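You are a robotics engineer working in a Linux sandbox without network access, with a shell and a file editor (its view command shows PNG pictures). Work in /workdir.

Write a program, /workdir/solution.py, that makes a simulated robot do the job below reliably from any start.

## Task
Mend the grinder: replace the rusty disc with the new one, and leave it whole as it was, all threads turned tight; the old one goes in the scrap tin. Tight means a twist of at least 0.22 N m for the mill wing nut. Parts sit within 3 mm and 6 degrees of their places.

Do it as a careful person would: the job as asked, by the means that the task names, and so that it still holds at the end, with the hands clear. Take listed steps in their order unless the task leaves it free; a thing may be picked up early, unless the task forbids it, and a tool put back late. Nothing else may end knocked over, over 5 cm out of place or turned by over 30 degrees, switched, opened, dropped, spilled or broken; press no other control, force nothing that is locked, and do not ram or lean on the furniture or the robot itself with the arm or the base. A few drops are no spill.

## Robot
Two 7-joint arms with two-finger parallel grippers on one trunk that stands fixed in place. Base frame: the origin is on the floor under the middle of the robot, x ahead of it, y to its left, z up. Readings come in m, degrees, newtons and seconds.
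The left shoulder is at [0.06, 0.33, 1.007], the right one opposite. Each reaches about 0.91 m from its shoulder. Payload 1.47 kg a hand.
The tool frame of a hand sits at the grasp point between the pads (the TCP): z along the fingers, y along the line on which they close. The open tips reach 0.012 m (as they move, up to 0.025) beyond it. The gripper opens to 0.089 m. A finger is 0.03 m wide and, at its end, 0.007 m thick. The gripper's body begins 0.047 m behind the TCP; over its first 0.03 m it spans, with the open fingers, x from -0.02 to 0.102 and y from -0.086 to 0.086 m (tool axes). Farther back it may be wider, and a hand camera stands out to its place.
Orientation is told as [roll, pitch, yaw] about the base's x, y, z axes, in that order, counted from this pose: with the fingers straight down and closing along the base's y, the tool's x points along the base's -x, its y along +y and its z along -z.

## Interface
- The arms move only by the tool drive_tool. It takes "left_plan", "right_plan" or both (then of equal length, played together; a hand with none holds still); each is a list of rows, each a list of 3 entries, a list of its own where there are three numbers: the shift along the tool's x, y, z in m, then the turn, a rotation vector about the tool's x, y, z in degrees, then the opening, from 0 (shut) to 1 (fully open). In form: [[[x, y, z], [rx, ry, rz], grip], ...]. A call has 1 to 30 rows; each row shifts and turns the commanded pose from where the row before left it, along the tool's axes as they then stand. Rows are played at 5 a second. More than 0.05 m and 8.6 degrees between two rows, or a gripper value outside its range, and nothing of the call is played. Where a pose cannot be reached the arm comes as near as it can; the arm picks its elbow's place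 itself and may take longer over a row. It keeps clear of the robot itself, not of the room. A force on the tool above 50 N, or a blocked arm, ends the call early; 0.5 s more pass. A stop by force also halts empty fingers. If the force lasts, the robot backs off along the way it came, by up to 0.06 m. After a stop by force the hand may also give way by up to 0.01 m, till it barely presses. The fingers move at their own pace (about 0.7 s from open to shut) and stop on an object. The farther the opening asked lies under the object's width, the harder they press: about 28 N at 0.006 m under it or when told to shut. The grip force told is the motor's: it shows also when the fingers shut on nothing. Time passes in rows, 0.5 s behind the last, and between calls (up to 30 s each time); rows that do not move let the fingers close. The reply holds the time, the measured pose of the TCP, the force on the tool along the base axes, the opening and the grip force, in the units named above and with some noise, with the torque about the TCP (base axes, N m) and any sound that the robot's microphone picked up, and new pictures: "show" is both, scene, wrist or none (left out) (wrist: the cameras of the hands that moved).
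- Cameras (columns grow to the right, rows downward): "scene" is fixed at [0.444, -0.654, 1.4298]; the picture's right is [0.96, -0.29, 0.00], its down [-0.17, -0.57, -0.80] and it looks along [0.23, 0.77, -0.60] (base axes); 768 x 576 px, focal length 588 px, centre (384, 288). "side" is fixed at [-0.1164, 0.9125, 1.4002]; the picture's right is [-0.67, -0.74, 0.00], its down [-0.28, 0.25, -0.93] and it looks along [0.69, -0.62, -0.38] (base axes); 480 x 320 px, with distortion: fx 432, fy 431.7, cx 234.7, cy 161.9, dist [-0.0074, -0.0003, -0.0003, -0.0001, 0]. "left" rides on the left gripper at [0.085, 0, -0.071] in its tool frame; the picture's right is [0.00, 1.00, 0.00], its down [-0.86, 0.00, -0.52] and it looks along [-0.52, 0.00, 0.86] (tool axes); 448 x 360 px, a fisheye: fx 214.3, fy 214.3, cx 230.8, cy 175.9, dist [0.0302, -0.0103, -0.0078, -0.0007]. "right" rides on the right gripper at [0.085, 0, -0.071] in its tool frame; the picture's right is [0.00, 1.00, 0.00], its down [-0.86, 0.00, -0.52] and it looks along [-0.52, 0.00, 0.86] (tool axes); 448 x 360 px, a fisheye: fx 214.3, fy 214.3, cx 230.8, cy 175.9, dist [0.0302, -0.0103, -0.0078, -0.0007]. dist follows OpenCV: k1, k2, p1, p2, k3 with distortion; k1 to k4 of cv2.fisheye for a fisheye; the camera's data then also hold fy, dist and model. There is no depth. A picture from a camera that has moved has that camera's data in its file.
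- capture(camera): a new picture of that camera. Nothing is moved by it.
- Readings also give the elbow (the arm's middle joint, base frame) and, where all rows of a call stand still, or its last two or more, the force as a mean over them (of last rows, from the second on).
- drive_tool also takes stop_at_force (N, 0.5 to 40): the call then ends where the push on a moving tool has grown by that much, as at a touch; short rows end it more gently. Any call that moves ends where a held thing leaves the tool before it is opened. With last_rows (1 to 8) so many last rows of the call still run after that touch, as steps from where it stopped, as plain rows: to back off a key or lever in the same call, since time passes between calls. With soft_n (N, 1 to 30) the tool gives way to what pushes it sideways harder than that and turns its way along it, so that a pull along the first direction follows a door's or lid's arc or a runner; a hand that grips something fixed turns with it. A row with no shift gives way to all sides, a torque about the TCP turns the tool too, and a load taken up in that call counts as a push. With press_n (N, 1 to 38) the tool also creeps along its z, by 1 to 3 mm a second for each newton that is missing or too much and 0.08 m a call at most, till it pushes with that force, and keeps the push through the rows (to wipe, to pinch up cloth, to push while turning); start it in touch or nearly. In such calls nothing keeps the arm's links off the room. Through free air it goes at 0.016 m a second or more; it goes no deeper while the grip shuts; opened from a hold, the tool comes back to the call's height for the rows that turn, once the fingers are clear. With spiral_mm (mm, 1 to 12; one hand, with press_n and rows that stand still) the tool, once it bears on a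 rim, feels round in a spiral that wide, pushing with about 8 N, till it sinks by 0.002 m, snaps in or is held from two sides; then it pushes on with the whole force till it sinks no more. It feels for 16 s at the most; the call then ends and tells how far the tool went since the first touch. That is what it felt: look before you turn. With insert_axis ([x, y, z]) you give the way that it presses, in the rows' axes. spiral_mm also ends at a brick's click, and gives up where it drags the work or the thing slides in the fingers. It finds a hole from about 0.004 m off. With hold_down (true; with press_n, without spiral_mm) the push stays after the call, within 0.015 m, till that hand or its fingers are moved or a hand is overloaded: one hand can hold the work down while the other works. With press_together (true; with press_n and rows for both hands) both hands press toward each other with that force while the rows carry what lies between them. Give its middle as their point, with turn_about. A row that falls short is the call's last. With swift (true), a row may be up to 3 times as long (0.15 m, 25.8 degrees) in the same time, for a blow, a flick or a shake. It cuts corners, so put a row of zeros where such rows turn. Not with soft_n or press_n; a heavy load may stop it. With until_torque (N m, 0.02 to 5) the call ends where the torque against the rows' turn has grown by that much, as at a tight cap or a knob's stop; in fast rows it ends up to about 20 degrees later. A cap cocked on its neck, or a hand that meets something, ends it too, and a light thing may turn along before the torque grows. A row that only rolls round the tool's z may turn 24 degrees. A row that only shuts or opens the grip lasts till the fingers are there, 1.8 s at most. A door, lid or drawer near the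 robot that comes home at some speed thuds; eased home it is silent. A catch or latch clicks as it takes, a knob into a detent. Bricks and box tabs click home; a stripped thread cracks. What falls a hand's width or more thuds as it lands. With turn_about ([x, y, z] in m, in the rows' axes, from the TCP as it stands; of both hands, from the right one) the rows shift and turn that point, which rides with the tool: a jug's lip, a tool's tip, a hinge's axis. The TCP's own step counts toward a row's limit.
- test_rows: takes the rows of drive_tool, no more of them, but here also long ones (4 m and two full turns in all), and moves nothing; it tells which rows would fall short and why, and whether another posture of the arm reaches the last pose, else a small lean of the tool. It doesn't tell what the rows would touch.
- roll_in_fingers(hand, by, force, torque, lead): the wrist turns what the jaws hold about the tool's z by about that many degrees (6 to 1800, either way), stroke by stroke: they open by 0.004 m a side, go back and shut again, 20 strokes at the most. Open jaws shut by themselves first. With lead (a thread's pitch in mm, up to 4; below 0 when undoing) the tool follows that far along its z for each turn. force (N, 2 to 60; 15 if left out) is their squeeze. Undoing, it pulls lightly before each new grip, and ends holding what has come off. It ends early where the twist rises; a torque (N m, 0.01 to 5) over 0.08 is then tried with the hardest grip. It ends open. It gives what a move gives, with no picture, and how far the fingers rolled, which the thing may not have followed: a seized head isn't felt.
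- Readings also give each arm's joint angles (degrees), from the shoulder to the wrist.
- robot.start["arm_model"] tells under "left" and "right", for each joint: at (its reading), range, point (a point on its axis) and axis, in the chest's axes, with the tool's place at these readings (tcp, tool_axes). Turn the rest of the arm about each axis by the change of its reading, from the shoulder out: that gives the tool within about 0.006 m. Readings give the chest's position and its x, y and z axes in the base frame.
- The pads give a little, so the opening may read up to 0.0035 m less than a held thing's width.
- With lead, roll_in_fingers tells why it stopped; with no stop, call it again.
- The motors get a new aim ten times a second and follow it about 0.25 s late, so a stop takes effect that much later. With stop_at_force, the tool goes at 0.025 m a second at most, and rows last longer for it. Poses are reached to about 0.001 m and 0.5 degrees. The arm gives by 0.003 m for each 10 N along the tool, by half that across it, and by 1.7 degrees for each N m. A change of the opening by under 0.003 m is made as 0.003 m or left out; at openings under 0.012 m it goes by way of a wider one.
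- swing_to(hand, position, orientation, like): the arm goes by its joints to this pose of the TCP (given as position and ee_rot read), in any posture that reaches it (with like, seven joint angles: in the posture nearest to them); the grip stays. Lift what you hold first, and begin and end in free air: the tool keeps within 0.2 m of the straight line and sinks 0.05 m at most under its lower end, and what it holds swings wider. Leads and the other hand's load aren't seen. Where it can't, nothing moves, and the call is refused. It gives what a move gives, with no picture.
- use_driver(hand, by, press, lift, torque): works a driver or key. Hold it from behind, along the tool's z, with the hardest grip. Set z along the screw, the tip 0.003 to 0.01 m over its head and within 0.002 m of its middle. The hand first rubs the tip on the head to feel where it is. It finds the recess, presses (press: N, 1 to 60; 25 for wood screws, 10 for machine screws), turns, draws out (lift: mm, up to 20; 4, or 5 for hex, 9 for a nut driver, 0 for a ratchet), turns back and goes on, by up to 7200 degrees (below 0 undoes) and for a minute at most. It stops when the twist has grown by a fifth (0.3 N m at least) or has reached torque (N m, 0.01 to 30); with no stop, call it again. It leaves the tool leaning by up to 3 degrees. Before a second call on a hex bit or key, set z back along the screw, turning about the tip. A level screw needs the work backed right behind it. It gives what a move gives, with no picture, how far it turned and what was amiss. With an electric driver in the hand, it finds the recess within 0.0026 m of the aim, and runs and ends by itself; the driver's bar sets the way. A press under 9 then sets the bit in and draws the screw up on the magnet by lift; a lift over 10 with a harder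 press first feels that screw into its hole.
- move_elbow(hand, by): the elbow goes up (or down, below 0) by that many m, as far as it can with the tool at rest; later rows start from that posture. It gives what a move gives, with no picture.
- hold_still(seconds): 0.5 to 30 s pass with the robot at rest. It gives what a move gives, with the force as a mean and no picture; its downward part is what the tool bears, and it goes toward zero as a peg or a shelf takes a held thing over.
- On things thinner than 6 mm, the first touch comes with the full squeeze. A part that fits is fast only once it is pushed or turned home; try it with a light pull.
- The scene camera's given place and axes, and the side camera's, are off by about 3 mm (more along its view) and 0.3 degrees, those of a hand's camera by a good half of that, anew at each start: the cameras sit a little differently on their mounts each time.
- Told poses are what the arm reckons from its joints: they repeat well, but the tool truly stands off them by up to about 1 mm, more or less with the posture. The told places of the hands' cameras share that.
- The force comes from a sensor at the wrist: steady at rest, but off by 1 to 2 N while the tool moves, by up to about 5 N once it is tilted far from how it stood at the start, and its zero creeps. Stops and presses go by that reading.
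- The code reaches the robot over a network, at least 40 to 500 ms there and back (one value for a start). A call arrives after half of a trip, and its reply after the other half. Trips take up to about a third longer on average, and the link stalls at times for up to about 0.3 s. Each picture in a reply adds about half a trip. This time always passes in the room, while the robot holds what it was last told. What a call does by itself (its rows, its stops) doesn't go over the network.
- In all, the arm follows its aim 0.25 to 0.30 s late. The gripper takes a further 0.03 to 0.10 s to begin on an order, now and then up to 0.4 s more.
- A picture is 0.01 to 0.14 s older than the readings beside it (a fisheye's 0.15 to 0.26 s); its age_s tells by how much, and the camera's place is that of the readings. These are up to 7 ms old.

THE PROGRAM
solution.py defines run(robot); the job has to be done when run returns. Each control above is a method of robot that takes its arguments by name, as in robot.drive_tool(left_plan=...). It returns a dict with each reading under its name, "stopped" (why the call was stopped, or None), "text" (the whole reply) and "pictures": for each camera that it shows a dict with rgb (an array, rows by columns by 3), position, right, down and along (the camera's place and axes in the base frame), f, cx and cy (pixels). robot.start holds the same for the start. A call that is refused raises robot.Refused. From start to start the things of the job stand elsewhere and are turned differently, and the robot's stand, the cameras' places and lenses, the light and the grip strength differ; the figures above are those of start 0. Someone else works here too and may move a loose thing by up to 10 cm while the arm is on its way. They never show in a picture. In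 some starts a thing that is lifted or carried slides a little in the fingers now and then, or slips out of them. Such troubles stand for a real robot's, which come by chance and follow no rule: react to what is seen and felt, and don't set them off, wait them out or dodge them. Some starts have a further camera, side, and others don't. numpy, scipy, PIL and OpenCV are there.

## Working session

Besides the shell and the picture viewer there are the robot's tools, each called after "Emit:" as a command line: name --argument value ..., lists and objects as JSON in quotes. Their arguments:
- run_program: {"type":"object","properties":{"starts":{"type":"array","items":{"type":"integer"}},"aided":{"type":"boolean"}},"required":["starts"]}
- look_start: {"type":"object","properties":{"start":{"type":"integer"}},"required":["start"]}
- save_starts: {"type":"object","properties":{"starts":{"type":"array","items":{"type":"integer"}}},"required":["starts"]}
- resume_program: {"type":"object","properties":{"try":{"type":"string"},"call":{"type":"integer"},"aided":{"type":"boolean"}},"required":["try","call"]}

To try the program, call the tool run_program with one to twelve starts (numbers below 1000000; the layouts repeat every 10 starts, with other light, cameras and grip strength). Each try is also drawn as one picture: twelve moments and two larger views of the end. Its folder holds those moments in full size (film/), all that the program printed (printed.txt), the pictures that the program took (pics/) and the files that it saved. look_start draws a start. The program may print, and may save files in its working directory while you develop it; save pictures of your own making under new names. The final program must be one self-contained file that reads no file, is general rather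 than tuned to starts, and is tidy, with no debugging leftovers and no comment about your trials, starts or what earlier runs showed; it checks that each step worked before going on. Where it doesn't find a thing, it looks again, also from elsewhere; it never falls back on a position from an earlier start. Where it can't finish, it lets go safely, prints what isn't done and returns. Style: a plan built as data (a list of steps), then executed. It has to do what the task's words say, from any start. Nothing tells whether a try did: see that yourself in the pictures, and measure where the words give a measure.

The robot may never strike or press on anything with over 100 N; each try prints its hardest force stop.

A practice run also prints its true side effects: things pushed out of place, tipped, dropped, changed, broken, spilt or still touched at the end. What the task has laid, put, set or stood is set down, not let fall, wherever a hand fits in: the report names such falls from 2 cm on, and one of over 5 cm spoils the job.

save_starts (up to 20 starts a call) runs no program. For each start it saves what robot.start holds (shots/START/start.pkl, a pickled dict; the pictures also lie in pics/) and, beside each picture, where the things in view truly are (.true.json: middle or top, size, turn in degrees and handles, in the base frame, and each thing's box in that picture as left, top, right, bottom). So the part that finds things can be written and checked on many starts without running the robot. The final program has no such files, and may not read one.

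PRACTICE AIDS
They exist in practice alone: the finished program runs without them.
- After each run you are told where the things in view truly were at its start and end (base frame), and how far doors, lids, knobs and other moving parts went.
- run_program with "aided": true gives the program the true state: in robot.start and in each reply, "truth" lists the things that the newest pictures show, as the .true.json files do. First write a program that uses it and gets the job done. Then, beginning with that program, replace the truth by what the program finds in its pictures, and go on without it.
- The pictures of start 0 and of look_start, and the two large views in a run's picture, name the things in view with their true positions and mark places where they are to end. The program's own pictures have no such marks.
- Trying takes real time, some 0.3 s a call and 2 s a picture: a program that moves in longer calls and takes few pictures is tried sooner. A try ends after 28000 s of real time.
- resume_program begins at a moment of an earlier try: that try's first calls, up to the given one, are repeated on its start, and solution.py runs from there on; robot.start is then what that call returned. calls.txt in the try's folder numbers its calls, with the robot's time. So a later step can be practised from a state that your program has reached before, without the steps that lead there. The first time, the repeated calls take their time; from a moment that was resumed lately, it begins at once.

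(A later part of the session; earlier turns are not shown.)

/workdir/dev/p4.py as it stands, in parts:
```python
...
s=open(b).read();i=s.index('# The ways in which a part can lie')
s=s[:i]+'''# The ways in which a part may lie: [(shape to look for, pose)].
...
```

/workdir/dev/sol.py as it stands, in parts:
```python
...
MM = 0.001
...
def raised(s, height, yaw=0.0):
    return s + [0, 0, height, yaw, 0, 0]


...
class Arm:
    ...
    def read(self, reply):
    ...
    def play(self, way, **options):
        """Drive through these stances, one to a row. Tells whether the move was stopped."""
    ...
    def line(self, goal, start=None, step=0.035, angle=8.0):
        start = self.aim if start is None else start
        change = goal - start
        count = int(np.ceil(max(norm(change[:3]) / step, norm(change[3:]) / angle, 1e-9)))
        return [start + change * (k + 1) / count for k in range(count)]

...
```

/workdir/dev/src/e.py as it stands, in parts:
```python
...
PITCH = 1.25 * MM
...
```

Emit:
run_program --starts '[204,191,168,86]' --aided true

```text
start 204: the program crashed; ended at 69 s after 31 calls; force stops 0; side effects: mill nut0 is still touched; picture: runs/066_start204/film.png
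truly, at the start (base frame, m): spare corn grinder middle [0.701, 0.199, 0.801], turned -114.0 degrees; fixed grinding ring middle [0.718, 0.192, 0.804], turned -114.0 degrees; new disc middle [0.619, -0.052, 0.74], turned -179.0 degrees; red mill yoke middle [0.718, 0.192, 0.865], turned -114.0 degrees; mill wing nut middle [0.744, 0.253, 0.867], turned -114.0 degrees; mill wing nut middle [0.691, 0.132, 0.867], turned -114.0 degrees; rusty disc middle [0.718, 0.192, 0.819], turned -114.0 degrees; scrap tin top [0.741, -0.302, 0.734], turned -90.0 degrees; fridge door middle [0.413, 0.844, 0.933], turned to 0.0 degrees (shut 0.0, open 120.0)
truly, at the end (base frame, m): spare corn grinder middle [0.701, 0.2, 0.801], turned -113.0 degrees; fixed grinding ring middle [0.717, 0.193, 0.804], turned -113.0 degrees; new disc middle [0.619, -0.052, 0.74], turned -179.0 degrees; red mill yoke middle [0.717, 0.193, 0.865], turned -113.0 degrees; mill wing nut middle [0.743, 0.253, 0.868], turned 48.0 degrees; mill wing nut middle [0.691, 0.132, 0.867], turned -113.0 degrees; rusty disc middle [0.717, 0.193, 0.819], turned -113.0 degrees; scrap tin top [0.741, -0.302, 0.734], turned -90.0 degrees; mill board middle [0.719, 0.043, 0.725], turned -90.0 degrees; holed lolly plate middle [0.797, 0.263, 0.542], turned -90.0 degrees; corn mill leaflet middle [1.074, 0.088, 0.853], turned -92.0 degrees
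truly, parts that move: fridge door turns from 0 (shut) to 120 (open) degrees: 0 at the start, 0 to 0 on the way, 0 at the end
Traceback (most recent call last):
  File "solution.py", line 1906, in run
    try: _run(_Robot(robot))
         ~~~~^^^^^^^^^^^^^^^
  File "solution.py", line 1801, in run
    step(job, *arguments)
    ~~~~^^^^^^^^^^^^^^^^^
  File "solution.py", line 1865, in _step
    try: f(job, *a); ok = True
         ~^^^^^^^^^
  File "solution.py", line 1653, in take_off
    self.pick(self.left, part)
    ~~~~~~~~~^^^^^^^^^^^^^^^^^
  File "solution.py", line 1327, in pick
    self.unscrew(part, grasp)
    ~~~~~~~~~~~~^^^^^^^^^^^^^
  File "solution.py", line 1571, in unscrew
    locked = self.stroke(axis, yaw, min(180, high - yaw), nut.rise > 0.8 * THREAD, **guard)
  File "solution.py", line 1537, in stroke
    way = [arm.aim] + arm.line(raised(start, 0, 12), angle=2.5) * ease_in
                      ~~~~~~~~~~~~~~~~~~~~~~~~~~~~~~~~~~~~~~~~~~^~~~~~~~~
TypeError: can't multiply sequence by non-int of type 'numpy.bool'

start 191: the program crashed; ended at 42 s after 24 calls; force stops 0; side effects: mill nut0 is still touched; picture: runs/066_start191/film.png
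truly, at the start (base frame, m): spare corn grinder middle [0.711, 0.262, 0.801], turned -85.0 degrees; fixed grinding ring middle [0.728, 0.264, 0.804], turned -85.0 degrees; new disc middle [0.671, 0.034, 0.74], turned -174.0 degrees; brass thrust cup middle [0.728, 0.264, 0.838], turned -85.0 degrees; red mill yoke middle [0.728, 0.264, 0.865], turned -85.0 degrees; mill wing nut middle [0.722, 0.329, 0.867], turned -85.0 degrees; mill wing nut middle [0.734, 0.198, 0.867], turned -85.0 degrees; rusty disc middle [0.728, 0.264, 0.819], turned -85.0 degrees; scrap tin top [0.682, -0.128, 0.734], turned 149.0 degrees
truly, at the end (base frame, m): spare corn grinder middle [0.71, 0.262, 0.801], turned -85.0 degrees; fixed grinding ring middle [0.728, 0.264, 0.804], turned -85.0 degrees; new disc middle [0.671, 0.034, 0.74], turned -174.0 degrees; brass thrust cup middle [0.728, 0.264, 0.838], turned -85.0 degrees; red mill yoke middle [0.728, 0.264, 0.865], turned -85.0 degrees; mill wing nut middle [0.722, 0.33, 0.868], turned 74.0 degrees; mill wing nut middle [0.734, 0.198, 0.867], turned -85.0 degrees; rusty disc middle [0.728, 0.264, 0.819], turned -85.0 degrees; scrap tin top [0.682, -0.128, 0.734], turned 149.0 degrees; mill board middle [0.708, 0.155, 0.725], turned -87.0 degrees; corn mill leaflet middle [1.06, 0.188, 0.853], turned -84.0 degrees; lolly board middle [0.867, 0.193, 0.548], turned -90.0 degrees
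Traceback (most recent call last):
  File "solution.py", line 1906, in run
    try: _run(_Robot(robot))
         ~~~~^^^^^^^^^^^^^^^
  File "solution.py", line 1801, in run
    step(job, *arguments)
    ~~~~^^^^^^^^^^^^^^^^^
  File "solution.py", line 1865, in _step
    try: f(job, *a); ok = True
         ~^^^^^^^^^
  File "solution.py", line 1653, in take_off
    self.pick(self.left, part)
    ~~~~~~~~~^^^^^^^^^^^^^^^^^
  File "solution.py", line 1327, in pick
    self.unscrew(part, grasp)
    ~~~~~~~~~~~~^^^^^^^^^^^^^
  File "solution.py", line 1571, in unscrew
    locked = self.stroke(axis, yaw, min(180, high - yaw), nut.rise > 0.8 * THREAD, **guard)
  File "solution.py", line 1537, in stroke
    way = [arm.aim] + arm.line(raised(start, 0, 12), angle=2.5) * ease_in
                      ~~~~~~~~~~~~~~~~~~~~~~~~~~~~~~~~~~~~~~~~~~^~~~~~~~~
TypeError: can't multiply sequence by non-int of type 'numpy.bool'

start 168: the program crashed; ended at 57 s after 34 calls; force stops 0; side effects: mill nut0 is still touched; picture: runs/066_start168/film.png
truly, at the start (base frame, m): spare corn grinder middle [0.707, 0.141, 0.801], turned -95.0 degrees; fixed grinding ring middle [0.725, 0.139, 0.804], turned -95.0 degrees; new disc middle [0.715, -0.042, 0.74], turned 176.0 degrees; brass thrust cup middle [0.725, 0.139, 0.838], turned -95.0 degrees; red mill yoke middle [0.725, 0.139, 0.865], turned -95.0 degrees; mill wing nut middle [0.731, 0.205, 0.867], turned -95.0 degrees; mill wing nut middle [0.719, 0.073, 0.867], turned -95.0 degrees; rusty disc middle [0.725, 0.139, 0.819], turned -95.0 degrees; scrap tin top [0.734, -0.172, 0.734], turned -92.0 degrees
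truly, at the end (base frame, m): spare corn grinder middle [0.692, 0.147, 0.801], turned -95.0 degrees; fixed grinding ring middle [0.71, 0.146, 0.804], turned -95.0 degrees; new disc middle [0.715, -0.042, 0.74], turned 176.0 degrees; brass thrust cup middle [0.71, 0.146, 0.838], turned -95.0 degrees; red mill yoke middle [0.71, 0.146, 0.865], turned -95.0 degrees; mill wing nut middle [0.716, 0.212, 0.868], turned 64.0 degrees; mill wing nut middle [0.704, 0.08, 0.867], turned -95.0 degrees; rusty disc middle [0.71, 0.146, 0.819], turned -95.0 degrees; scrap tin top [0.734, -0.172, 0.734], turned -92.0 degrees; mill board middle [0.723, 0.174, 0.725], turned -92.0 degrees; corn mill leaflet middle [1.042, 0.094, 0.853], turned -95.0 degrees; lolly board middle [0.867, 0.193, 0.548], turned -90.0 degrees; scrap tin middle [0.734, -0.172, 0.741], turned -92.0 degrees; holed lolly plate middle [0.797, 0.463, 0.542], turned -90.0 degrees
Traceback (most recent call last):
  File "solution.py", line 1906, in run
    try: _run(_Robot(robot))
         ~~~~^^^^^^^^^^^^^^^
  File "solution.py", line 1801, in run
    step(job, *arguments)
    ~~~~^^^^^^^^^^^^^^^^^
  File "solution.py", line 1865, in _step
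    try: f(job, *a); ok = True
         ~^^^^^^^^^
  File "solution.py", line 1653, in take_off
    self.pick(self.left, part)
    ~~~~~~~~~^^^^^^^^^^^^^^^^^
  File "solution.py", line 1327, in pick
    self.unscrew(part, grasp)
    ~~~~~~~~~~~~^^^^^^^^^^^^^
  File "solution.py", line 1571, in unscrew
    locked = self.stroke(axis, yaw, min(180, high - yaw), nut.rise > 0.8 * THREAD, **guard)
  File "solution.py", line 1537, in stroke
    way = [arm.aim] + arm.line(raised(start, 0, 12), angle=2.5) * ease_in
                      ~~~~~~~~~~~~~~~~~~~~~~~~~~~~~~~~~~~~~~~~~~^~~~~~~~~
TypeError: can't multiply sequence by non-int of type 'numpy.bool'

start 86: the program crashed; ended at 45 s after 26 calls; force stops 0; side effects: mill nut0 is still touched; picture: runs/066_start86/film.png
truly, at the start (base frame, m): spare corn grinder middle [0.704, 0.237, 0.801], turned -111.0 degrees; fixed grinding ring middle [0.72, 0.231, 0.804], turned -111.0 degrees; new disc middle [0.744, 0.036, 0.74], turned 157.0 degrees; brass thrust cup middle [0.72, 0.231, 0.838], turned -111.0 degrees; red mill yoke middle [0.72, 0.231, 0.865], turned -111.0 degrees; mill wing nut middle [0.744, 0.293, 0.867], turned -111.0 degrees; mill wing nut middle [0.696, 0.17, 0.867], turned -111.0 degrees; rusty disc middle [0.72, 0.231, 0.819], turned -111.0 degrees; scrap tin top [0.723, -0.183, 0.734], turned -89.0 degrees
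truly, at the end (base frame, m): spare corn grinder middle [0.704, 0.238, 0.801], turned -111.0 degrees; fixed grinding ring middle [0.72, 0.231, 0.804], turned -111.0 degrees; new disc middle [0.744, 0.036, 0.74], turned 157.0 degrees; brass thrust cup middle [0.72, 0.231, 0.838], turned -111.0 degrees; red mill yoke middle [0.72, 0.231, 0.865], turned -111.0 degrees; mill wing nut middle [0.744, 0.293, 0.868], turned 48.0 degrees; mill wing nut middle [0.696, 0.17, 0.867], turned -111.0 degrees; rusty disc middle [0.72, 0.231, 0.819], turned -111.0 degrees; scrap tin top [0.723, -0.183, 0.734], turned -89.0 degrees; mill board middle [0.695, 0.162, 0.725], turned -89.0 degrees; corn mill leaflet middle [1.035, 0.266, 0.853], turned -108.0 degrees
Traceback (most recent call last):
  File "solution.py", line 1906, in run
    try: _run(_Robot(robot))
         ~~~~^^^^^^^^^^^^^^^
  File "solution.py", line 1801, in run
    step(job, *arguments)
    ~~~~^^^^^^^^^^^^^^^^^
  File "solution.py", line 1865, in _step
    try: f(job, *a); ok = True
         ~^^^^^^^^^
  File "solution.py", line 1653, in take_off
    self.pick(self.left, part)
    ~~~~~~~~~^^^^^^^^^^^^^^^^^
  File "solution.py", line 1327, in pick
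    self.unscrew(part, grasp)
    ~~~~~~~~~~~~^^^^^^^^^^^^^
  File "solution.py", line 1571, in unscrew
    locked = self.stroke(axis, yaw, min(180, high - yaw), nut.rise > 0.8 * THREAD, **guard)
  File "solution.py", line 1537, in stroke
    way = [arm.aim] + arm.line(raised(start, 0, 12), angle=2.5) * ease_in
                      ~~~~~~~~~~~~~~~~~~~~~~~~~~~~~~~~~~~~~~~~~~^~~~~~~~~
TypeError: can't multiply sequence by non-int of type 'numpy.bool'
```

```bash
cd /workdir/dev; cp final_v12.py /workdir/solution.py; grep -n "ease_in" src/*.py; cat build.sh; cat x_lock.py | head -120
```

```text
src/e.py:844:    def stroke(self, axis, yaw, angle, ease_in=False, **options):
src/e.py:855:        way = [arm.aim] + arm.line(raised(start, 0, 12), angle=2.5) * ease_in
#!/bin/bash
# build.sh [extra files...]  (no argument "final": with the dev hooks)
cd /workdir/dev; cat src/a.py src/b.py src/c.py src/d.py src/e.py > sol.py
if [ "$1" = final ]; then cp sol.py ../solution.py; else cat sol.py hooks.py "$@" > ../solution.py; fi
python -m py_compile ../solution.py && wc -l sol.py

_lo = Job.lifts_off; _N = {}
def _lo2(s):
    r = _lo(s); key = len([p for p in s.parts.values() if p.mounted])
    if r and _N.get(key, 0) < 2:
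        _N[key] = _N.get(key, 0) + 1; _log('FORCED DROP'); return False
    return r
Job.lifts_off = _lo2
def _twist(job):
    job.find_grinder(); _log('BEFORE', _P(job.grinder), 'home', _P(job.home))
    job.slide_grinder(np.array([0.0, 0.02]), 24); _log('TWISTED', _P(job.grinder))
    job.put_back(); _log('BACK', _P(job.grinder), 'home', _P(job.home))
PLAN = PLAN[:6] + [('twist', _wrapstep(6, 'twist', _twist))] + PLAN[-1:]
```

```bash
cd /workdir/dev; sed -n 835,990p src/e.py; diff <(cat src_v12/*.py) <(cat src/*.py)
```

```text
        least = np.minimum(gaps(0 * UP), 0.015) - MM
        for shift in sorted(grid(0.08, 0.01), key=distance, reverse=True):
            p = self.grinder.p + shift
            if (distance(shift) > distance(0) + 0.02 and norm(p - self.home.p) < 0.14 and p[0] < self.home.p[0] + 0.01
                    and self.on_board(p) > 0.06 and self.left.spare_reach(stance(p + 0.15 * UP, 0)) > 0
                    and all(np.all(gaps(k * shift) > least) for k in np.linspace(1, 0.1, 10))):
                return self.slide_grinder(shift[:2])
        raise Setback(f"the grinder can't be slid clear of the {part.name}")

    def stroke(self, axis, yaw, angle, ease_in=False, **options):
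        """Turn a wing nut from this yaw on, following its thread. axis is the TCP's place, and is kept true."""
        arm = self.left
        start = stance(axis, yaw)
        if abs(arm.aim[3] - yaw) > 5:
            arm.jaws(PAST_WINGS)
            arm.go(start)
        if arm.opening:
            arm.jaws(0)
        if abs(arm.width - BY_HUB.width) > 0.004:
            raise Setback("the fingers lost the wing nut")
        way = [arm.aim] + arm.line(raised(start, 0, 12), angle=2.5) * ease_in
        way += arm.line(raised(start, PITCH * angle / 360, angle), way[-1], step=0.9 * MM, angle=22.5)
        stopped = arm.play(way[1:], **options)
        axis += np.r_[0.1 * MM * np.clip(arm.force[:2], -5, 5), PITCH * (arm.now[3] - yaw) / 360]
        return stopped

    def lifts_off(self):
        """Pull lightly on the held nut. Rubbing on its stud may end a pull too, so go on as long as it rises."""
        arm = self.left
        for _ in range(5):
            before = arm.now[2]
            if not arm.feel(raised(arm.aim, 0.004), 2, step=0.001):
                break
            if arm.now[2] < before + 0.6 * MM:
                return False
        return True

    def unscrew(self, nut, grasp):
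        """Run a nut off its stud.

        One that fell onto its first thread is locked there till it has been turned on, and would drag the grinder
        round in a fast stroke. So the last strokes begin slowly.
        """
        arm, axis, yaw = self.left, grasp.stance[:3].copy(), grasp.stance[3]
        seated = self.level + nut.seat.p[2] + BY_HUB.z
        locked = nut.rise > THREAD / 2
        for count in range(26):
            low, high = arm.yaw_range
            axis[2] = min(axis[2], seated + THREAD + MM)
            if locked:
                self.stroke(axis, yaw + 180 * (yaw - 45 < low), -45, until_torque=SNUG)
                yaw = arm.now[3]
            yaw -= 180 * (yaw - 180 > low)
            guard = {"until_torque": SNUG} if count or nut.rise else {}
            locked = self.stroke(axis, yaw, min(180, high - yaw), nut.rise > 0.8 * THREAD, **guard)
            yaw, nut.rise = arm.now[3], axis[2] - seated
            if nut.rise > 0.8 * THREAD and self.lifts_off():
                nut.rise = arm.now[2] - seated
                return
        raise Setback(f"the {nut.name} doesn't come off its thread")

    def tighten(self, axis):
        """Turn a snug nut on by small steps, feeling the twist at rest after each. Tells whether it came tight."""
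        arm = self.left
        yaw = arm.aim[3] + 180 * (arm.aim[3] - arm.yaw_range[0] < 85)
        for _ in range(25):
            self.stroke(axis, yaw, -3)
            yaw = arm.aim[3]
            if arm.twist > TIGHT and np.median([arm.twist, arm.twist_at_rest(), arm.twist_at_rest()]) > TIGHT:
                return True
        return False

    # ------------------------------------------------------------ the steps

    def survey(self):
        def sight(view):
            if self.spot_grinder(view):
                self.board = board_outline(view, self.grinder, self.solids())
            if self.board is not None:
                self.sight_loose(view, disc)
                self.sight_tin(view)
            return self.board is not None

        disc = self.parts["new disc"]
        self.search(self.left, "grinder", sight)
        if not disc.pose:
            self.search(self.left, disc.name, lambda view: self.sight_loose(view, disc))
        if not self.tin:
            self.search(self.right, "scrap tin", self.sight_tin)

    def measure(self):
        """Views from all round tell how the camera sits on the hand; a touch on the knob tells the height."""
        arm, views = self.left, self.look_round()
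        if not all(self.sight_grinder(view, 0.012) for view in (views[0], views[2], views[1])):
            self.search(arm, "grinder", self.spot_grinder)
            raise Setback("the grinder isn't where it was seen")
        self.grinder, share = fit(views, self.assembly(), self.grinder, ANY_HEIGHT, (), FAR_REACHES, MOUNT_PLAY)
        if share < GOOD_FIT:
            raise Setback("the views of the grinder don't agree")
        touch = arm.leaned(stance(self.grinder.p + (KNOB_TOP * MM + tip_length(0)) * UP, arm.aim[3]))
        arm.opening = 0
        arm.go(raised(touch, 0.02), raised(touch, 0.012))
        if not arm.feel(raised(touch, -0.009), 2, step=0.0015):
            raise Setback("the fingers didn't meet the grinder's knob")
        error = arm.now[2] - touch[2]
        arm.mount[2] -= error / MM
        self.grinder = self.home = self.grinder.moved(error * UP)
        arm.go(raised(touch, 0.015))

    def draw_near(self):
        """Slide the grinder toward the arm as far as it takes to work on both nuts from straight above."""
        for _ in range(3):
            studs = self.grinder.put(STUDS) + (SAFE_HEIGHT + 0.005) * UP
            spare, far = min(((self.left.spare_reach(stance(p, 0)), p) for p in studs), key=itemgetter(0))
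            if spare > -0.003:
                return
            self.slide_grinder((spare - 0.005) * self.left.outward(far))
        raise Setback("the grinder stays out of reach")

    @property
    def parking(self):
        return self.grinder.p + (-0.05, 0.2, 0)

    def keep_spots(self):
        """Share out the bare board, the large parts first."""
        if self.arm_for_tin() is self.right:
            disc = self.parts["rusty disc"]
            disc.spot = self.free_spot(self.left, disc, self.right.shoulder)[0]
        yoke = self.parts["yoke"]
        yoke.spot = self.free_spot(self.left, yoke, self.parking)[0]

    def take_off(self, name):
        part = self.parts[name]
        if part.mounted:
            self.draw_near()
        self.bring_to(self.left, part)
        self.pick(self.left, part)
        self.set_down(self.left, self.parking)

    def take_off_old_disc(self):
        arm, disc = self.left, self.parts["rusty disc"]
        if disc.mounted:
            self.pick(arm, disc)
        if self.arm_for_tin() is arm:
            self.scrap()
        else:
            self.pick(arm, disc)
            self.set_down(arm, self.right.shoulder)

    def put_on(self, name):
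        part = self.parts[name]
        if not part.mounted or part.rise:
            self.insert(part, 0)
        self.confirm_seated(part)
        self.line_up(part)

827a828
> STUDS = MM * np.array([(-STUD_X, 0, 0), (STUD_X, 0, 0)])
1094c1095,1098
<         """Look for the grinder afresh. Where someone else has put it, that is its place from now on."""
---
>         """Look for the grinder afresh.
> 
>         Where someone else has put it, that is its place from now on; a turn about a stud is the robot's own doing.
>         """
1097c1101
<         if self.home is not None and norm(self.grinder.p - before.p) > 0.02:
---
>         if self.home is not None and norm(self.grinder.put(STUDS) - before.put(STUDS)).min() > 0.02:
1522c1526
<     def stroke(self, axis, yaw, angle, **options):
---
>     def stroke(self, axis, yaw, angle, ease_in=False, **options):
1533c1537,1539
<         stopped = arm.play(arm.line(raised(start, PITCH * angle / 360, angle), step=0.9 * MM, angle=22.5), **options)
---
>         way = [arm.aim] + arm.line(raised(start, 0, 12), angle=2.5) * ease_in
>         way += arm.line(raised(start, PITCH * angle / 360, angle), way[-1], step=0.9 * MM, angle=22.5)
>         stopped = arm.play(way[1:], **options)
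1549c1555,1559
<         """Run a nut off its stud. One that fell onto its first thread is locked there till it has been turned on."""
---
>         """Run a nut off its stud.
> 
>         One that fell onto its first thread is locked there till it has been turned on, and would drag the grinder
>         round in a fast stroke. So the last strokes begin slowly.
>         """
1561c1571
<             locked = self.stroke(axis, yaw, min(180, high - yaw), **guard)
---
>             locked = self.stroke(axis, yaw, min(180, high - yaw), nut.rise > 0.8 * THREAD, **guard)
1619c1629
<             studs = self.grinder.put([(x * MM, 0, SAFE_HEIGHT + 0.005) for x in (-STUD_X, STUD_X)])
---
>             studs = self.grinder.put(STUDS) + (SAFE_HEIGHT + 0.005) * UP
```

```bash
cd /workdir/dev; python - <<'E'
import re
p='src/e.py'; s=open(p).read()
old='''        way = [arm.aim] + arm.line(raised(start, 0, 12), angle=2.5) * ease_in
        way += arm.line(raised(start, PITCH * angle / 360, angle), way[-1], step=0.9 * MM, angle=22.5)
        stopped = arm.play(way[1:], **options)
'''
new='''        way = arm.line(raised(start, 0, 12), angle=2.5) if ease_in else []
        end = raised(start, PITCH * angle / 360, angle)
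        stopped = arm.play(way + arm.line(end, way[-1] if way else arm.aim, step=0.9 * MM, angle=22.5), **options)
'''
assert old in s
open(p,'w').write(s.replace(old,new))
E
grep -n "def norm" -A4 src/*.py; grep -n "def line" -A14 src/*.py; grep -n "def play" -A40 src/*.py; grep -n "def find_grinder" -A22 src/e.py; grep -n "def spot_grinder" -A22 src/e.py; grep -n "def put_back" -A26 src/e.py
```

```text
src/a.py:30:def norm(v):
src/a.py-31-    return np.linalg.norm(v, axis=-1)
src/a.py-32-
src/a.py-33-
src/a.py-34-def unit(v):
src/d.py:109:    def line(self, goal, start=None, step=0.035, angle=8.0):
src/d.py-110-        start = self.aim if start is None else start
src/d.py-111-        change = goal - start
src/d.py-112-        count = int(np.ceil(max(norm(change[:3]) / step, norm(change[3:]) / angle, 1e-9)))
src/d.py-113-        return [start + change * (k + 1) / count for k in range(count)]
src/d.py-114-
src/d.py-115-    def go(self, *goals):
src/d.py-116-        """Move through free air by way of these stances: long turns on the spot, and slower on the way down."""
src/d.py-117-        way = [self.aim]
src/d.py-118-        for goal in goals:
src/d.py-119-            if abs(goal[3] - way[-1][3]) > 60:
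src/d.py-120-                way += self.line(raised(way[-1], 0, goal[3] - way[-1][3]), way[-1], angle=22.5)
src/d.py-121-            way += self.line(goal, way[-1], step=0.018 if way[-1][2] - goal[2] > norm((goal - way[-1])[:2]) else 0.035)
src/d.py-122-        if self.play(way[1:] + way[-1:]):
src/d.py-123-            raise Setback(f"the {self.hand} arm met something on its way")
--
src/e.py:767:    def line_up(self, part):
src/e.py-768-        """A disc has play on its shaft. If it stands turned, turn it back till their flats lie side by side."""
src/e.py-769-        arm = self.left
src/e.py-770-        if part.shape is DISC and part.mounted and abs(wrap(part.seat.yaw, part.symmetry)) > 2:
src/e.py-771-            self.reach_for(arm, part)
src/e.py-772-            if not part.mounted:
src/e.py-773-                raise Setback(f"the {part.name} isn't on its shaft")
src/e.py-774-            arm.jaws(0)
src/e.py-775-            goal = raised(arm.aim, 0, -wrap(part.seat.yaw, part.symmetry))
src/e.py-776-            if arm.play(arm.line(goal, angle=2), until_torque=TIGHT):
src/e.py-777-                raise Setback(f"the {part.name} doesn't turn on its shaft")
src/e.py-778-            part.seat = Pose(part.seat.p)
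src/e.py-779-            self.let_go(arm)
src/e.py-780-
src/e.py-781-    def reach_for_shaft(self):
src/d.py:84:    def play(self, way, **options):
src/d.py-85-        """Drive through these stances, one to a row. Tells whether the move was stopped."""
src/d.py-86-        for first in range(0, len(way), 30):
src/d.py-87-            rows, last = [], pose_of(self.aim)
src/d.py-88-            for aim in way[first:first + 30]:
src/d.py-89-                step, last = last.inverse() * pose_of(aim), pose_of(aim)
src/d.py-90-                rows.append([step.p.tolist(), Rotation.from_matrix(step.R).as_rotvec(degrees=True).tolist(),
src/d.py-91-                             min(self.opening / FULL_OPENING, 1.0)])
src/d.py-92-            reply = self.robot.drive_tool(**{self.hand + "_plan": rows}, **options)
src/d.py-93-            self.read(reply)
src/d.py-94-            self.aim, stopped = aim, bool(reply["stopped"])
src/d.py-95-            miss = self.now - self.aim
src/d.py-96-            short = norm(miss[:3]) > (10 + norm(self.force)) * MM or norm(miss[3:]) > 5  # the arm gives under a load
src/d.py-97-            if stopped or short or "press_n" in options:
src/d.py-98-                self.aim = self.now.copy()
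src/d.py-99-            if self.load and self.width < 0.01:
src/d.py-100-                part, self.load = self.load, None
src/d.py-101-                part.pose, part.lost = self.tool * self.held, True
src/d.py-102-                raise Setback(f"the {part.name} slipped out of the fingers")
src/d.py-103-            if stopped:
src/d.py-104-                return True
src/d.py-105-            if short and "press_n" not in options:
src/d.py-106-                raise Setback(f"the {self.hand} arm fell short of its aim")
src/d.py-107-        return False
src/d.py-108-
src/d.py-109-    def line(self, goal, start=None, step=0.035, angle=8.0):
src/d.py-110-        start = self.aim if start is None else start
src/d.py-111-        change = goal - start
src/d.py-112-        count = int(np.ceil(max(norm(change[:3]) / step, norm(change[3:]) / angle, 1e-9)))
src/d.py-113-        return [start + change * (k + 1) / count for k in range(count)]
src/d.py-114-
src/d.py-115-    def go(self, *goals):
src/d.py-116-        """Move through free air by way of these stances: long turns on the spot, and slower on the way down."""
src/d.py-117-        way = [self.aim]
src/d.py-118-        for goal in goals:
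src/d.py-119-            if abs(goal[3] - way[-1][3]) > 60:
src/d.py-120-                way += self.line(raised(way[-1], 0, goal[3] - way[-1][3]), way[-1], angle=22.5)
src/d.py-121-            way += self.line(goal, way[-1], step=0.018 if way[-1][2] - goal[2] > norm((goal - way[-1])[:2]) else 0.035)
src/d.py-122-        if self.play(way[1:] + way[-1:]):
src/d.py-123-            raise Setback(f"the {self.hand} arm met something on its way")
src/d.py-124-        miss = self.now - self.aim  # a small one is mostly chance, a large one is not
412:    def find_grinder(self):
413-        """Look for the grinder afresh.
414-
415-        Where someone else has put it, that is its place from now on; a turn about a stud is the robot's own doing.
416-        """
417-        before = self.grinder
418-        self.search(self.left, "grinder", lambda view: self.sight_grinder(view, 0.11), before)
419-        if self.home is not None and norm(self.grinder.put(STUDS) - before.put(STUDS)).min() > 0.02:
420-            self.home = self.home.moved(self.grinder.p - before.p, (0, 0, self.grinder.yaw - before.yaw))
421-
422-    def find_part(self, part):
423-        """Look for a part round its last place and from afar, then on top of the grinder, then under it."""
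424-        def sight(view):
425-            seen = self.sight_part(view, part)
426-            if seen and not part.mounted and norm(part.pose.p - view.camera.p) > SURE_RANGE:
427-                glimpse, part.lost = part.pose, True
428-                self.travel(arm, self.over(arm, glimpse))
429-                seen = self.sight_loose(arm.look(), part) and norm(part.pose.p - glimpse.p) < 0.04
430-            if not seen:
431-                part.pose, part.lost = place, True
432-            return seen
433-
434-        place = self.place_of(part)
229:    def spot_grinder(self, view):
230-        """Find the whole grinder by its red yoke; how large it looks tells how far it is."""
231-        eye = view.camera.p
232-        for patch, length, _ in view.patches("red", eye[2] - 0.25, bridge=25)[:3]:
233-            tops = [eye + (patch.p - eye) * shown / length for shown in np.arange(0.11, 0.172, 0.004)]
234-            poses = [Pose(top - 0.124 * UP, yaw=patch.yaw + angle) for top in tops for angle in (-2, 2, 178, 182)]
235-            pose = view.match(BODY, poses, grid(0.016, 0.0025))
236-            pose, share = fit([view], self.assembly(), pose, ANY_HEIGHT, reaches=(5, 4, 3, 2, 2))
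237-            if share > GOOD_FIT:
238-                self.grinder = pose
239-                return True
240-        return False
241-
242-    def sight_grinder(self, view, radius=0.006):
243-        others = self.solids(BODY, view)
244-        pose = view.match(BODY, turned(self.grinder, np.arange(-radius, radius * 1.01, 0.006) * 500),
245-                          grid(radius, max(0.0015, radius / 40)), others)
246-        pose, share = fit_one(view, BODY, pose, LEVEL, [(s, pose * at) for s, at in self.assembly()[1:]] + others)
247-        seen = share > GOOD_FIT and view.in_sight(pose.put(BODY.points), []).mean() > 0.3
248-        if seen:
249-            self.grinder = pose
250-        return seen
251-
1011:    def put_back(self):
1012-        for _ in range(3):
1013-            shift, angle = (self.home.p - self.grinder.p)[:2], wrap(self.home.yaw - self.grinder.yaw)
1014-            if norm(shift) < 0.015 and abs(angle) < 12:
1015-                return
1016-            self.slide_grinder(shift, angle)
1017-        raise Setback("the grinder doesn't go back to its place")
1018-
1019-    def over_tin(self, arm):
1020-        p = self.tin.p + (TIN_FLOOR + GRIPS[DISC][0].z) * UP
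1021-        return arm.leaned(stance(p - np.r_[0.005 * arm.outward(p), 0], arm.easy_yaw(p)))
1022-
1023-    def arm_for_tin(self):
1024-        left, right = (norm(self.over_tin(arm)[4:]) for arm in self.arms)
1025-        return self.left if left <= max(10, right) else self.right
1026-
1027-    def scrap(self):
1028-        disc = self.parts["rusty disc"]
1029-        if self.scrapped:
1030-            return
1031-        arm = self.arm_for_tin()
1032-        self.bring_to(arm, disc)
1033-        self.pick(arm, disc)
1034-        for _ in range(4):
1035-            planned = self.over_tin(arm)
1036-            self.travel(arm, arm.drawn_in(raised(planned, 0.06)))
1037-            view = arm.look()
```

```bash
cd /workdir/dev; ./build.sh x_lock.py
```

```text
1809 sol.py
```

Emit:
run_program --starts '[204,191,168,86]' --aided true

```text
start 204: the program ran to its end; ended at 467 s after 216 calls; force stops 0; side effects: none; picture: runs/067_start204/film.png
truly, at the start (base frame, m): spare corn grinder middle [0.701, 0.199, 0.801], turned -114.0 degrees; fixed grinding ring middle [0.718, 0.192, 0.804], turned -114.0 degrees; new disc middle [0.619, -0.052, 0.74], turned -179.0 degrees; red mill yoke middle [0.718, 0.192, 0.865], turned -114.0 degrees; mill wing nut middle [0.744, 0.253, 0.867], turned -114.0 degrees; mill wing nut middle [0.691, 0.132, 0.867], turned -114.0 degrees; rusty disc middle [0.718, 0.192, 0.819], turned -114.0 degrees; scrap tin top [0.741, -0.302, 0.734], turned -90.0 degrees; fridge door middle [0.413, 0.844, 0.933], turned to 0.0 degrees (shut 0.0, open 120.0)
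truly, at the end (base frame, m): spare corn grinder middle [0.701, 0.199, 0.801], turned -111.0 degrees; fixed grinding ring middle [0.718, 0.193, 0.804], turned -111.0 degrees; new disc middle [0.619, -0.052, 0.74], turned -179.0 degrees; red mill yoke middle [0.717, 0.192, 0.865], turned -112.0 degrees; mill wing nut middle [0.668, 0.465, 0.741], turned -47.0 degrees; mill wing nut middle [0.668, 0.323, 0.741], turned 90.0 degrees; rusty disc middle [0.718, 0.193, 0.819], turned -111.0 degrees; scrap tin top [0.741, -0.302, 0.734], turned -90.0 degrees
truly, parts that move: fridge door turns from 0 (shut) to 120 (open) degrees: 0 at the start, 0 to 0 on the way, 0 at the end
The grinder is mended and the rusty disc lies in the scrap tin.

start 191: the program ran to its end; ended at 465 s after 238 calls; force stops 0; side effects: none; picture: runs/067_start191/film.png
truly, at the start (base frame, m): spare corn grinder middle [0.711, 0.262, 0.801], turned -85.0 degrees; fixed grinding ring middle [0.728, 0.264, 0.804], turned -85.0 degrees; new disc middle [0.671, 0.034, 0.74], turned -174.0 degrees; brass thrust cup middle [0.728, 0.264, 0.838], turned -85.0 degrees; red mill yoke middle [0.728, 0.264, 0.865], turned -85.0 degrees; mill wing nut middle [0.722, 0.329, 0.867], turned -85.0 degrees; mill wing nut middle [0.734, 0.198, 0.867], turned -85.0 degrees; rusty disc middle [0.728, 0.264, 0.819], turned -85.0 degrees; scrap tin top [0.682, -0.128, 0.734], turned 149.0 degrees
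truly, at the end (base frame, m): spare corn grinder middle [0.713, 0.269, 0.801], turned -85.0 degrees; fixed grinding ring middle [0.731, 0.27, 0.804], turned -85.0 degrees; new disc middle [0.671, 0.034, 0.74], turned -174.0 degrees; brass thrust cup middle [0.731, 0.27, 0.838], turned -85.0 degrees; red mill yoke middle [0.73, 0.269, 0.865], turned -85.0 degrees; mill wing nut middle [0.677, 0.534, 0.741], turned 48.0 degrees; mill wing nut middle [0.628, 0.565, 0.741], turned -67.0 degrees; rusty disc middle [0.731, 0.27, 0.819], turned -85.0 degrees; scrap tin top [0.682, -0.128, 0.734], turned 149.0 degrees
take off the second wing nut: the second wing nut slipped out of the fingers
The grinder is mended and the rusty disc lies in the scrap tin.

start 168: the program ran to its end; ended at 428 s after 225 calls; force stops 0; side effects: none; picture: runs/067_start168/film.png
truly, at the start (base frame, m): spare corn grinder middle [0.707, 0.141, 0.801], turned -95.0 degrees; fixed grinding ring middle [0.725, 0.139, 0.804], turned -95.0 degrees; new disc middle [0.715, -0.042, 0.74], turned 176.0 degrees; brass thrust cup middle [0.725, 0.139, 0.838], turned -95.0 degrees; red mill yoke middle [0.725, 0.139, 0.865], turned -95.0 degrees; mill wing nut middle [0.731, 0.205, 0.867], turned -95.0 degrees; mill wing nut middle [0.719, 0.073, 0.867], turned -95.0 degrees; rusty disc middle [0.725, 0.139, 0.819], turned -95.0 degrees; scrap tin top [0.734, -0.172, 0.734], turned -92.0 degrees
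truly, at the end (base frame, m): spare corn grinder middle [0.709, 0.15, 0.801], turned -94.0 degrees; fixed grinding ring middle [0.727, 0.149, 0.804], turned -94.0 degrees; new disc middle [0.715, -0.042, 0.74], turned 176.0 degrees; brass thrust cup middle [0.728, 0.148, 0.838], turned -95.0 degrees; red mill yoke middle [0.727, 0.148, 0.865], turned -95.0 degrees; mill wing nut middle [0.609, 0.396, 0.741], turned 7.0 degrees; mill wing nut middle [0.729, 0.335, 0.741], turned 1.0 degrees; rusty disc middle [0.727, 0.149, 0.819], turned -94.0 degrees; scrap tin top [0.734, -0.172, 0.734], turned -92.0 degrees
The grinder is mended and the rusty disc lies in the scrap tin.

start 86: the program ran to its end; ended at 383 s after 202 calls; force stops 0; side effects: none; picture: runs/067_start86/film.png
truly, at the start (base frame, m): spare corn grinder middle [0.704, 0.237, 0.801], turned -111.0 degrees; fixed grinding ring middle [0.72, 0.231, 0.804], turned -111.0 degrees; new disc middle [0.744, 0.036, 0.74], turned 157.0 degrees; brass thrust cup middle [0.72, 0.231, 0.838], turned -111.0 degrees; red mill yoke middle [0.72, 0.231, 0.865], turned -111.0 degrees; mill wing nut middle [0.744, 0.293, 0.867], turned -111.0 degrees; mill wing nut middle [0.696, 0.17, 0.867], turned -111.0 degrees; rusty disc middle [0.72, 0.231, 0.819], turned -111.0 degrees; scrap tin top [0.723, -0.183, 0.734], turned -89.0 degrees
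truly, at the end (base frame, m): spare corn grinder middle [0.704, 0.238, 0.801], turned -108.0 degrees; fixed grinding ring middle [0.721, 0.232, 0.804], turned -109.0 degrees; new disc middle [0.744, 0.036, 0.74], turned 157.0 degrees; brass thrust cup middle [0.722, 0.232, 0.838], turned -109.0 degrees; red mill yoke middle [0.721, 0.231, 0.865], turned -109.0 degrees; mill wing nut middle [0.641, 0.49, 0.741], turned 75.0 degrees; mill wing nut middle [0.671, 0.36, 0.741], turned 93.0 degrees; rusty disc middle [0.721, 0.232, 0.819], turned -109.0 degrees; scrap tin top [0.723, -0.183, 0.734], turned -89.0 degrees
The grinder is mended and the rusty disc lies in the scrap tin.
```

```bash
cd /workdir; for s in 204 191 168 86; do echo == $s; grep -hE "FORCED|BEFORE|TWISTED|BACK" runs/067_start$s/*.txt runs/067_start$s/*.log 2>/dev/null | cut -c1-200; done; ls runs/067_start204
```

```text
== 204
FORCED DROP
FORCED DROP
FORCED DROP
FORCED DROP
BEFORE [717.0 194.1 730.1] y-113.4 t0.0 home [717.2 193.8 730.1] y-113.6 t0.0
TWISTED [717.4 215.8 730.1] y-92.6 t0.0
BACK [717.0 194.0 730.1] y-111.3 t0.0 home [717.2 193.8 730.1] y-113.6 t0.0
== 191
FORCED DROP
FORCED DROP
FORCED DROP
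FORCED DROP
BEFORE [728.1 335.0 730.6] y-84.2 t0.0 home [728.1 264.3 730.6] y-85.1 t0.0
TWISTED [728.1 355.8 730.6] y-63.7 t0.0
BACK [730.9 271.3 730.6] y-84.8 t0.0 home [728.1 264.3 730.6] y-85.1 t0.0
== 168
FORCED DROP
FORCED DROP
FORCED DROP
FORCED DROP
BEFORE [709.2 146.7 731.4] y-94.2 t0.0 home [725.1 139.0 731.4] y-95.0 t0.0
TWISTED [708.7 167.5 731.4] y-73.2 t0.0
BACK [726.6 149.6 731.4] y-93.9 t0.0 home [725.1 139.0 731.4] y-95.0 t0.0
== 86
FORCED DROP
FORCED DROP
FORCED DROP
FORCED DROP
BEFORE [721.6 229.5 730.6] y-111.3 t0.0 home [720.8 230.3 730.6] y-111.4 t0.0
TWISTED [722.3 252.2 730.6] y-90.6 t0.0
BACK [720.8 231.1 730.6] y-108.3 t0.0 home [720.8 230.3 730.6] y-111.4 t0.0
calls.txt
film
film.png
log.txt
pics
printed.txt
solution.py
state_115.pkl
state_192.pkl
state_20.pkl
state_214.pkl
state_216.pkl
state_9.pkl
views.pkl
```

```bash
cd /workdir/dev; ./build.sh final; cp ../solution.py final_v13.py; rm -rf src_v13; cp -r src src_v13; awk 'length>120' ../solution.py | wc -l; grep -nE "_log|open\(|pickle|truth|start [0-9]|trial|TODO" ../solution.py | head; python -m pyflakes ../solution.py 2>&1 | head
```

```text
1809 sol.py
0
python3.13: No module named pyflakes
```

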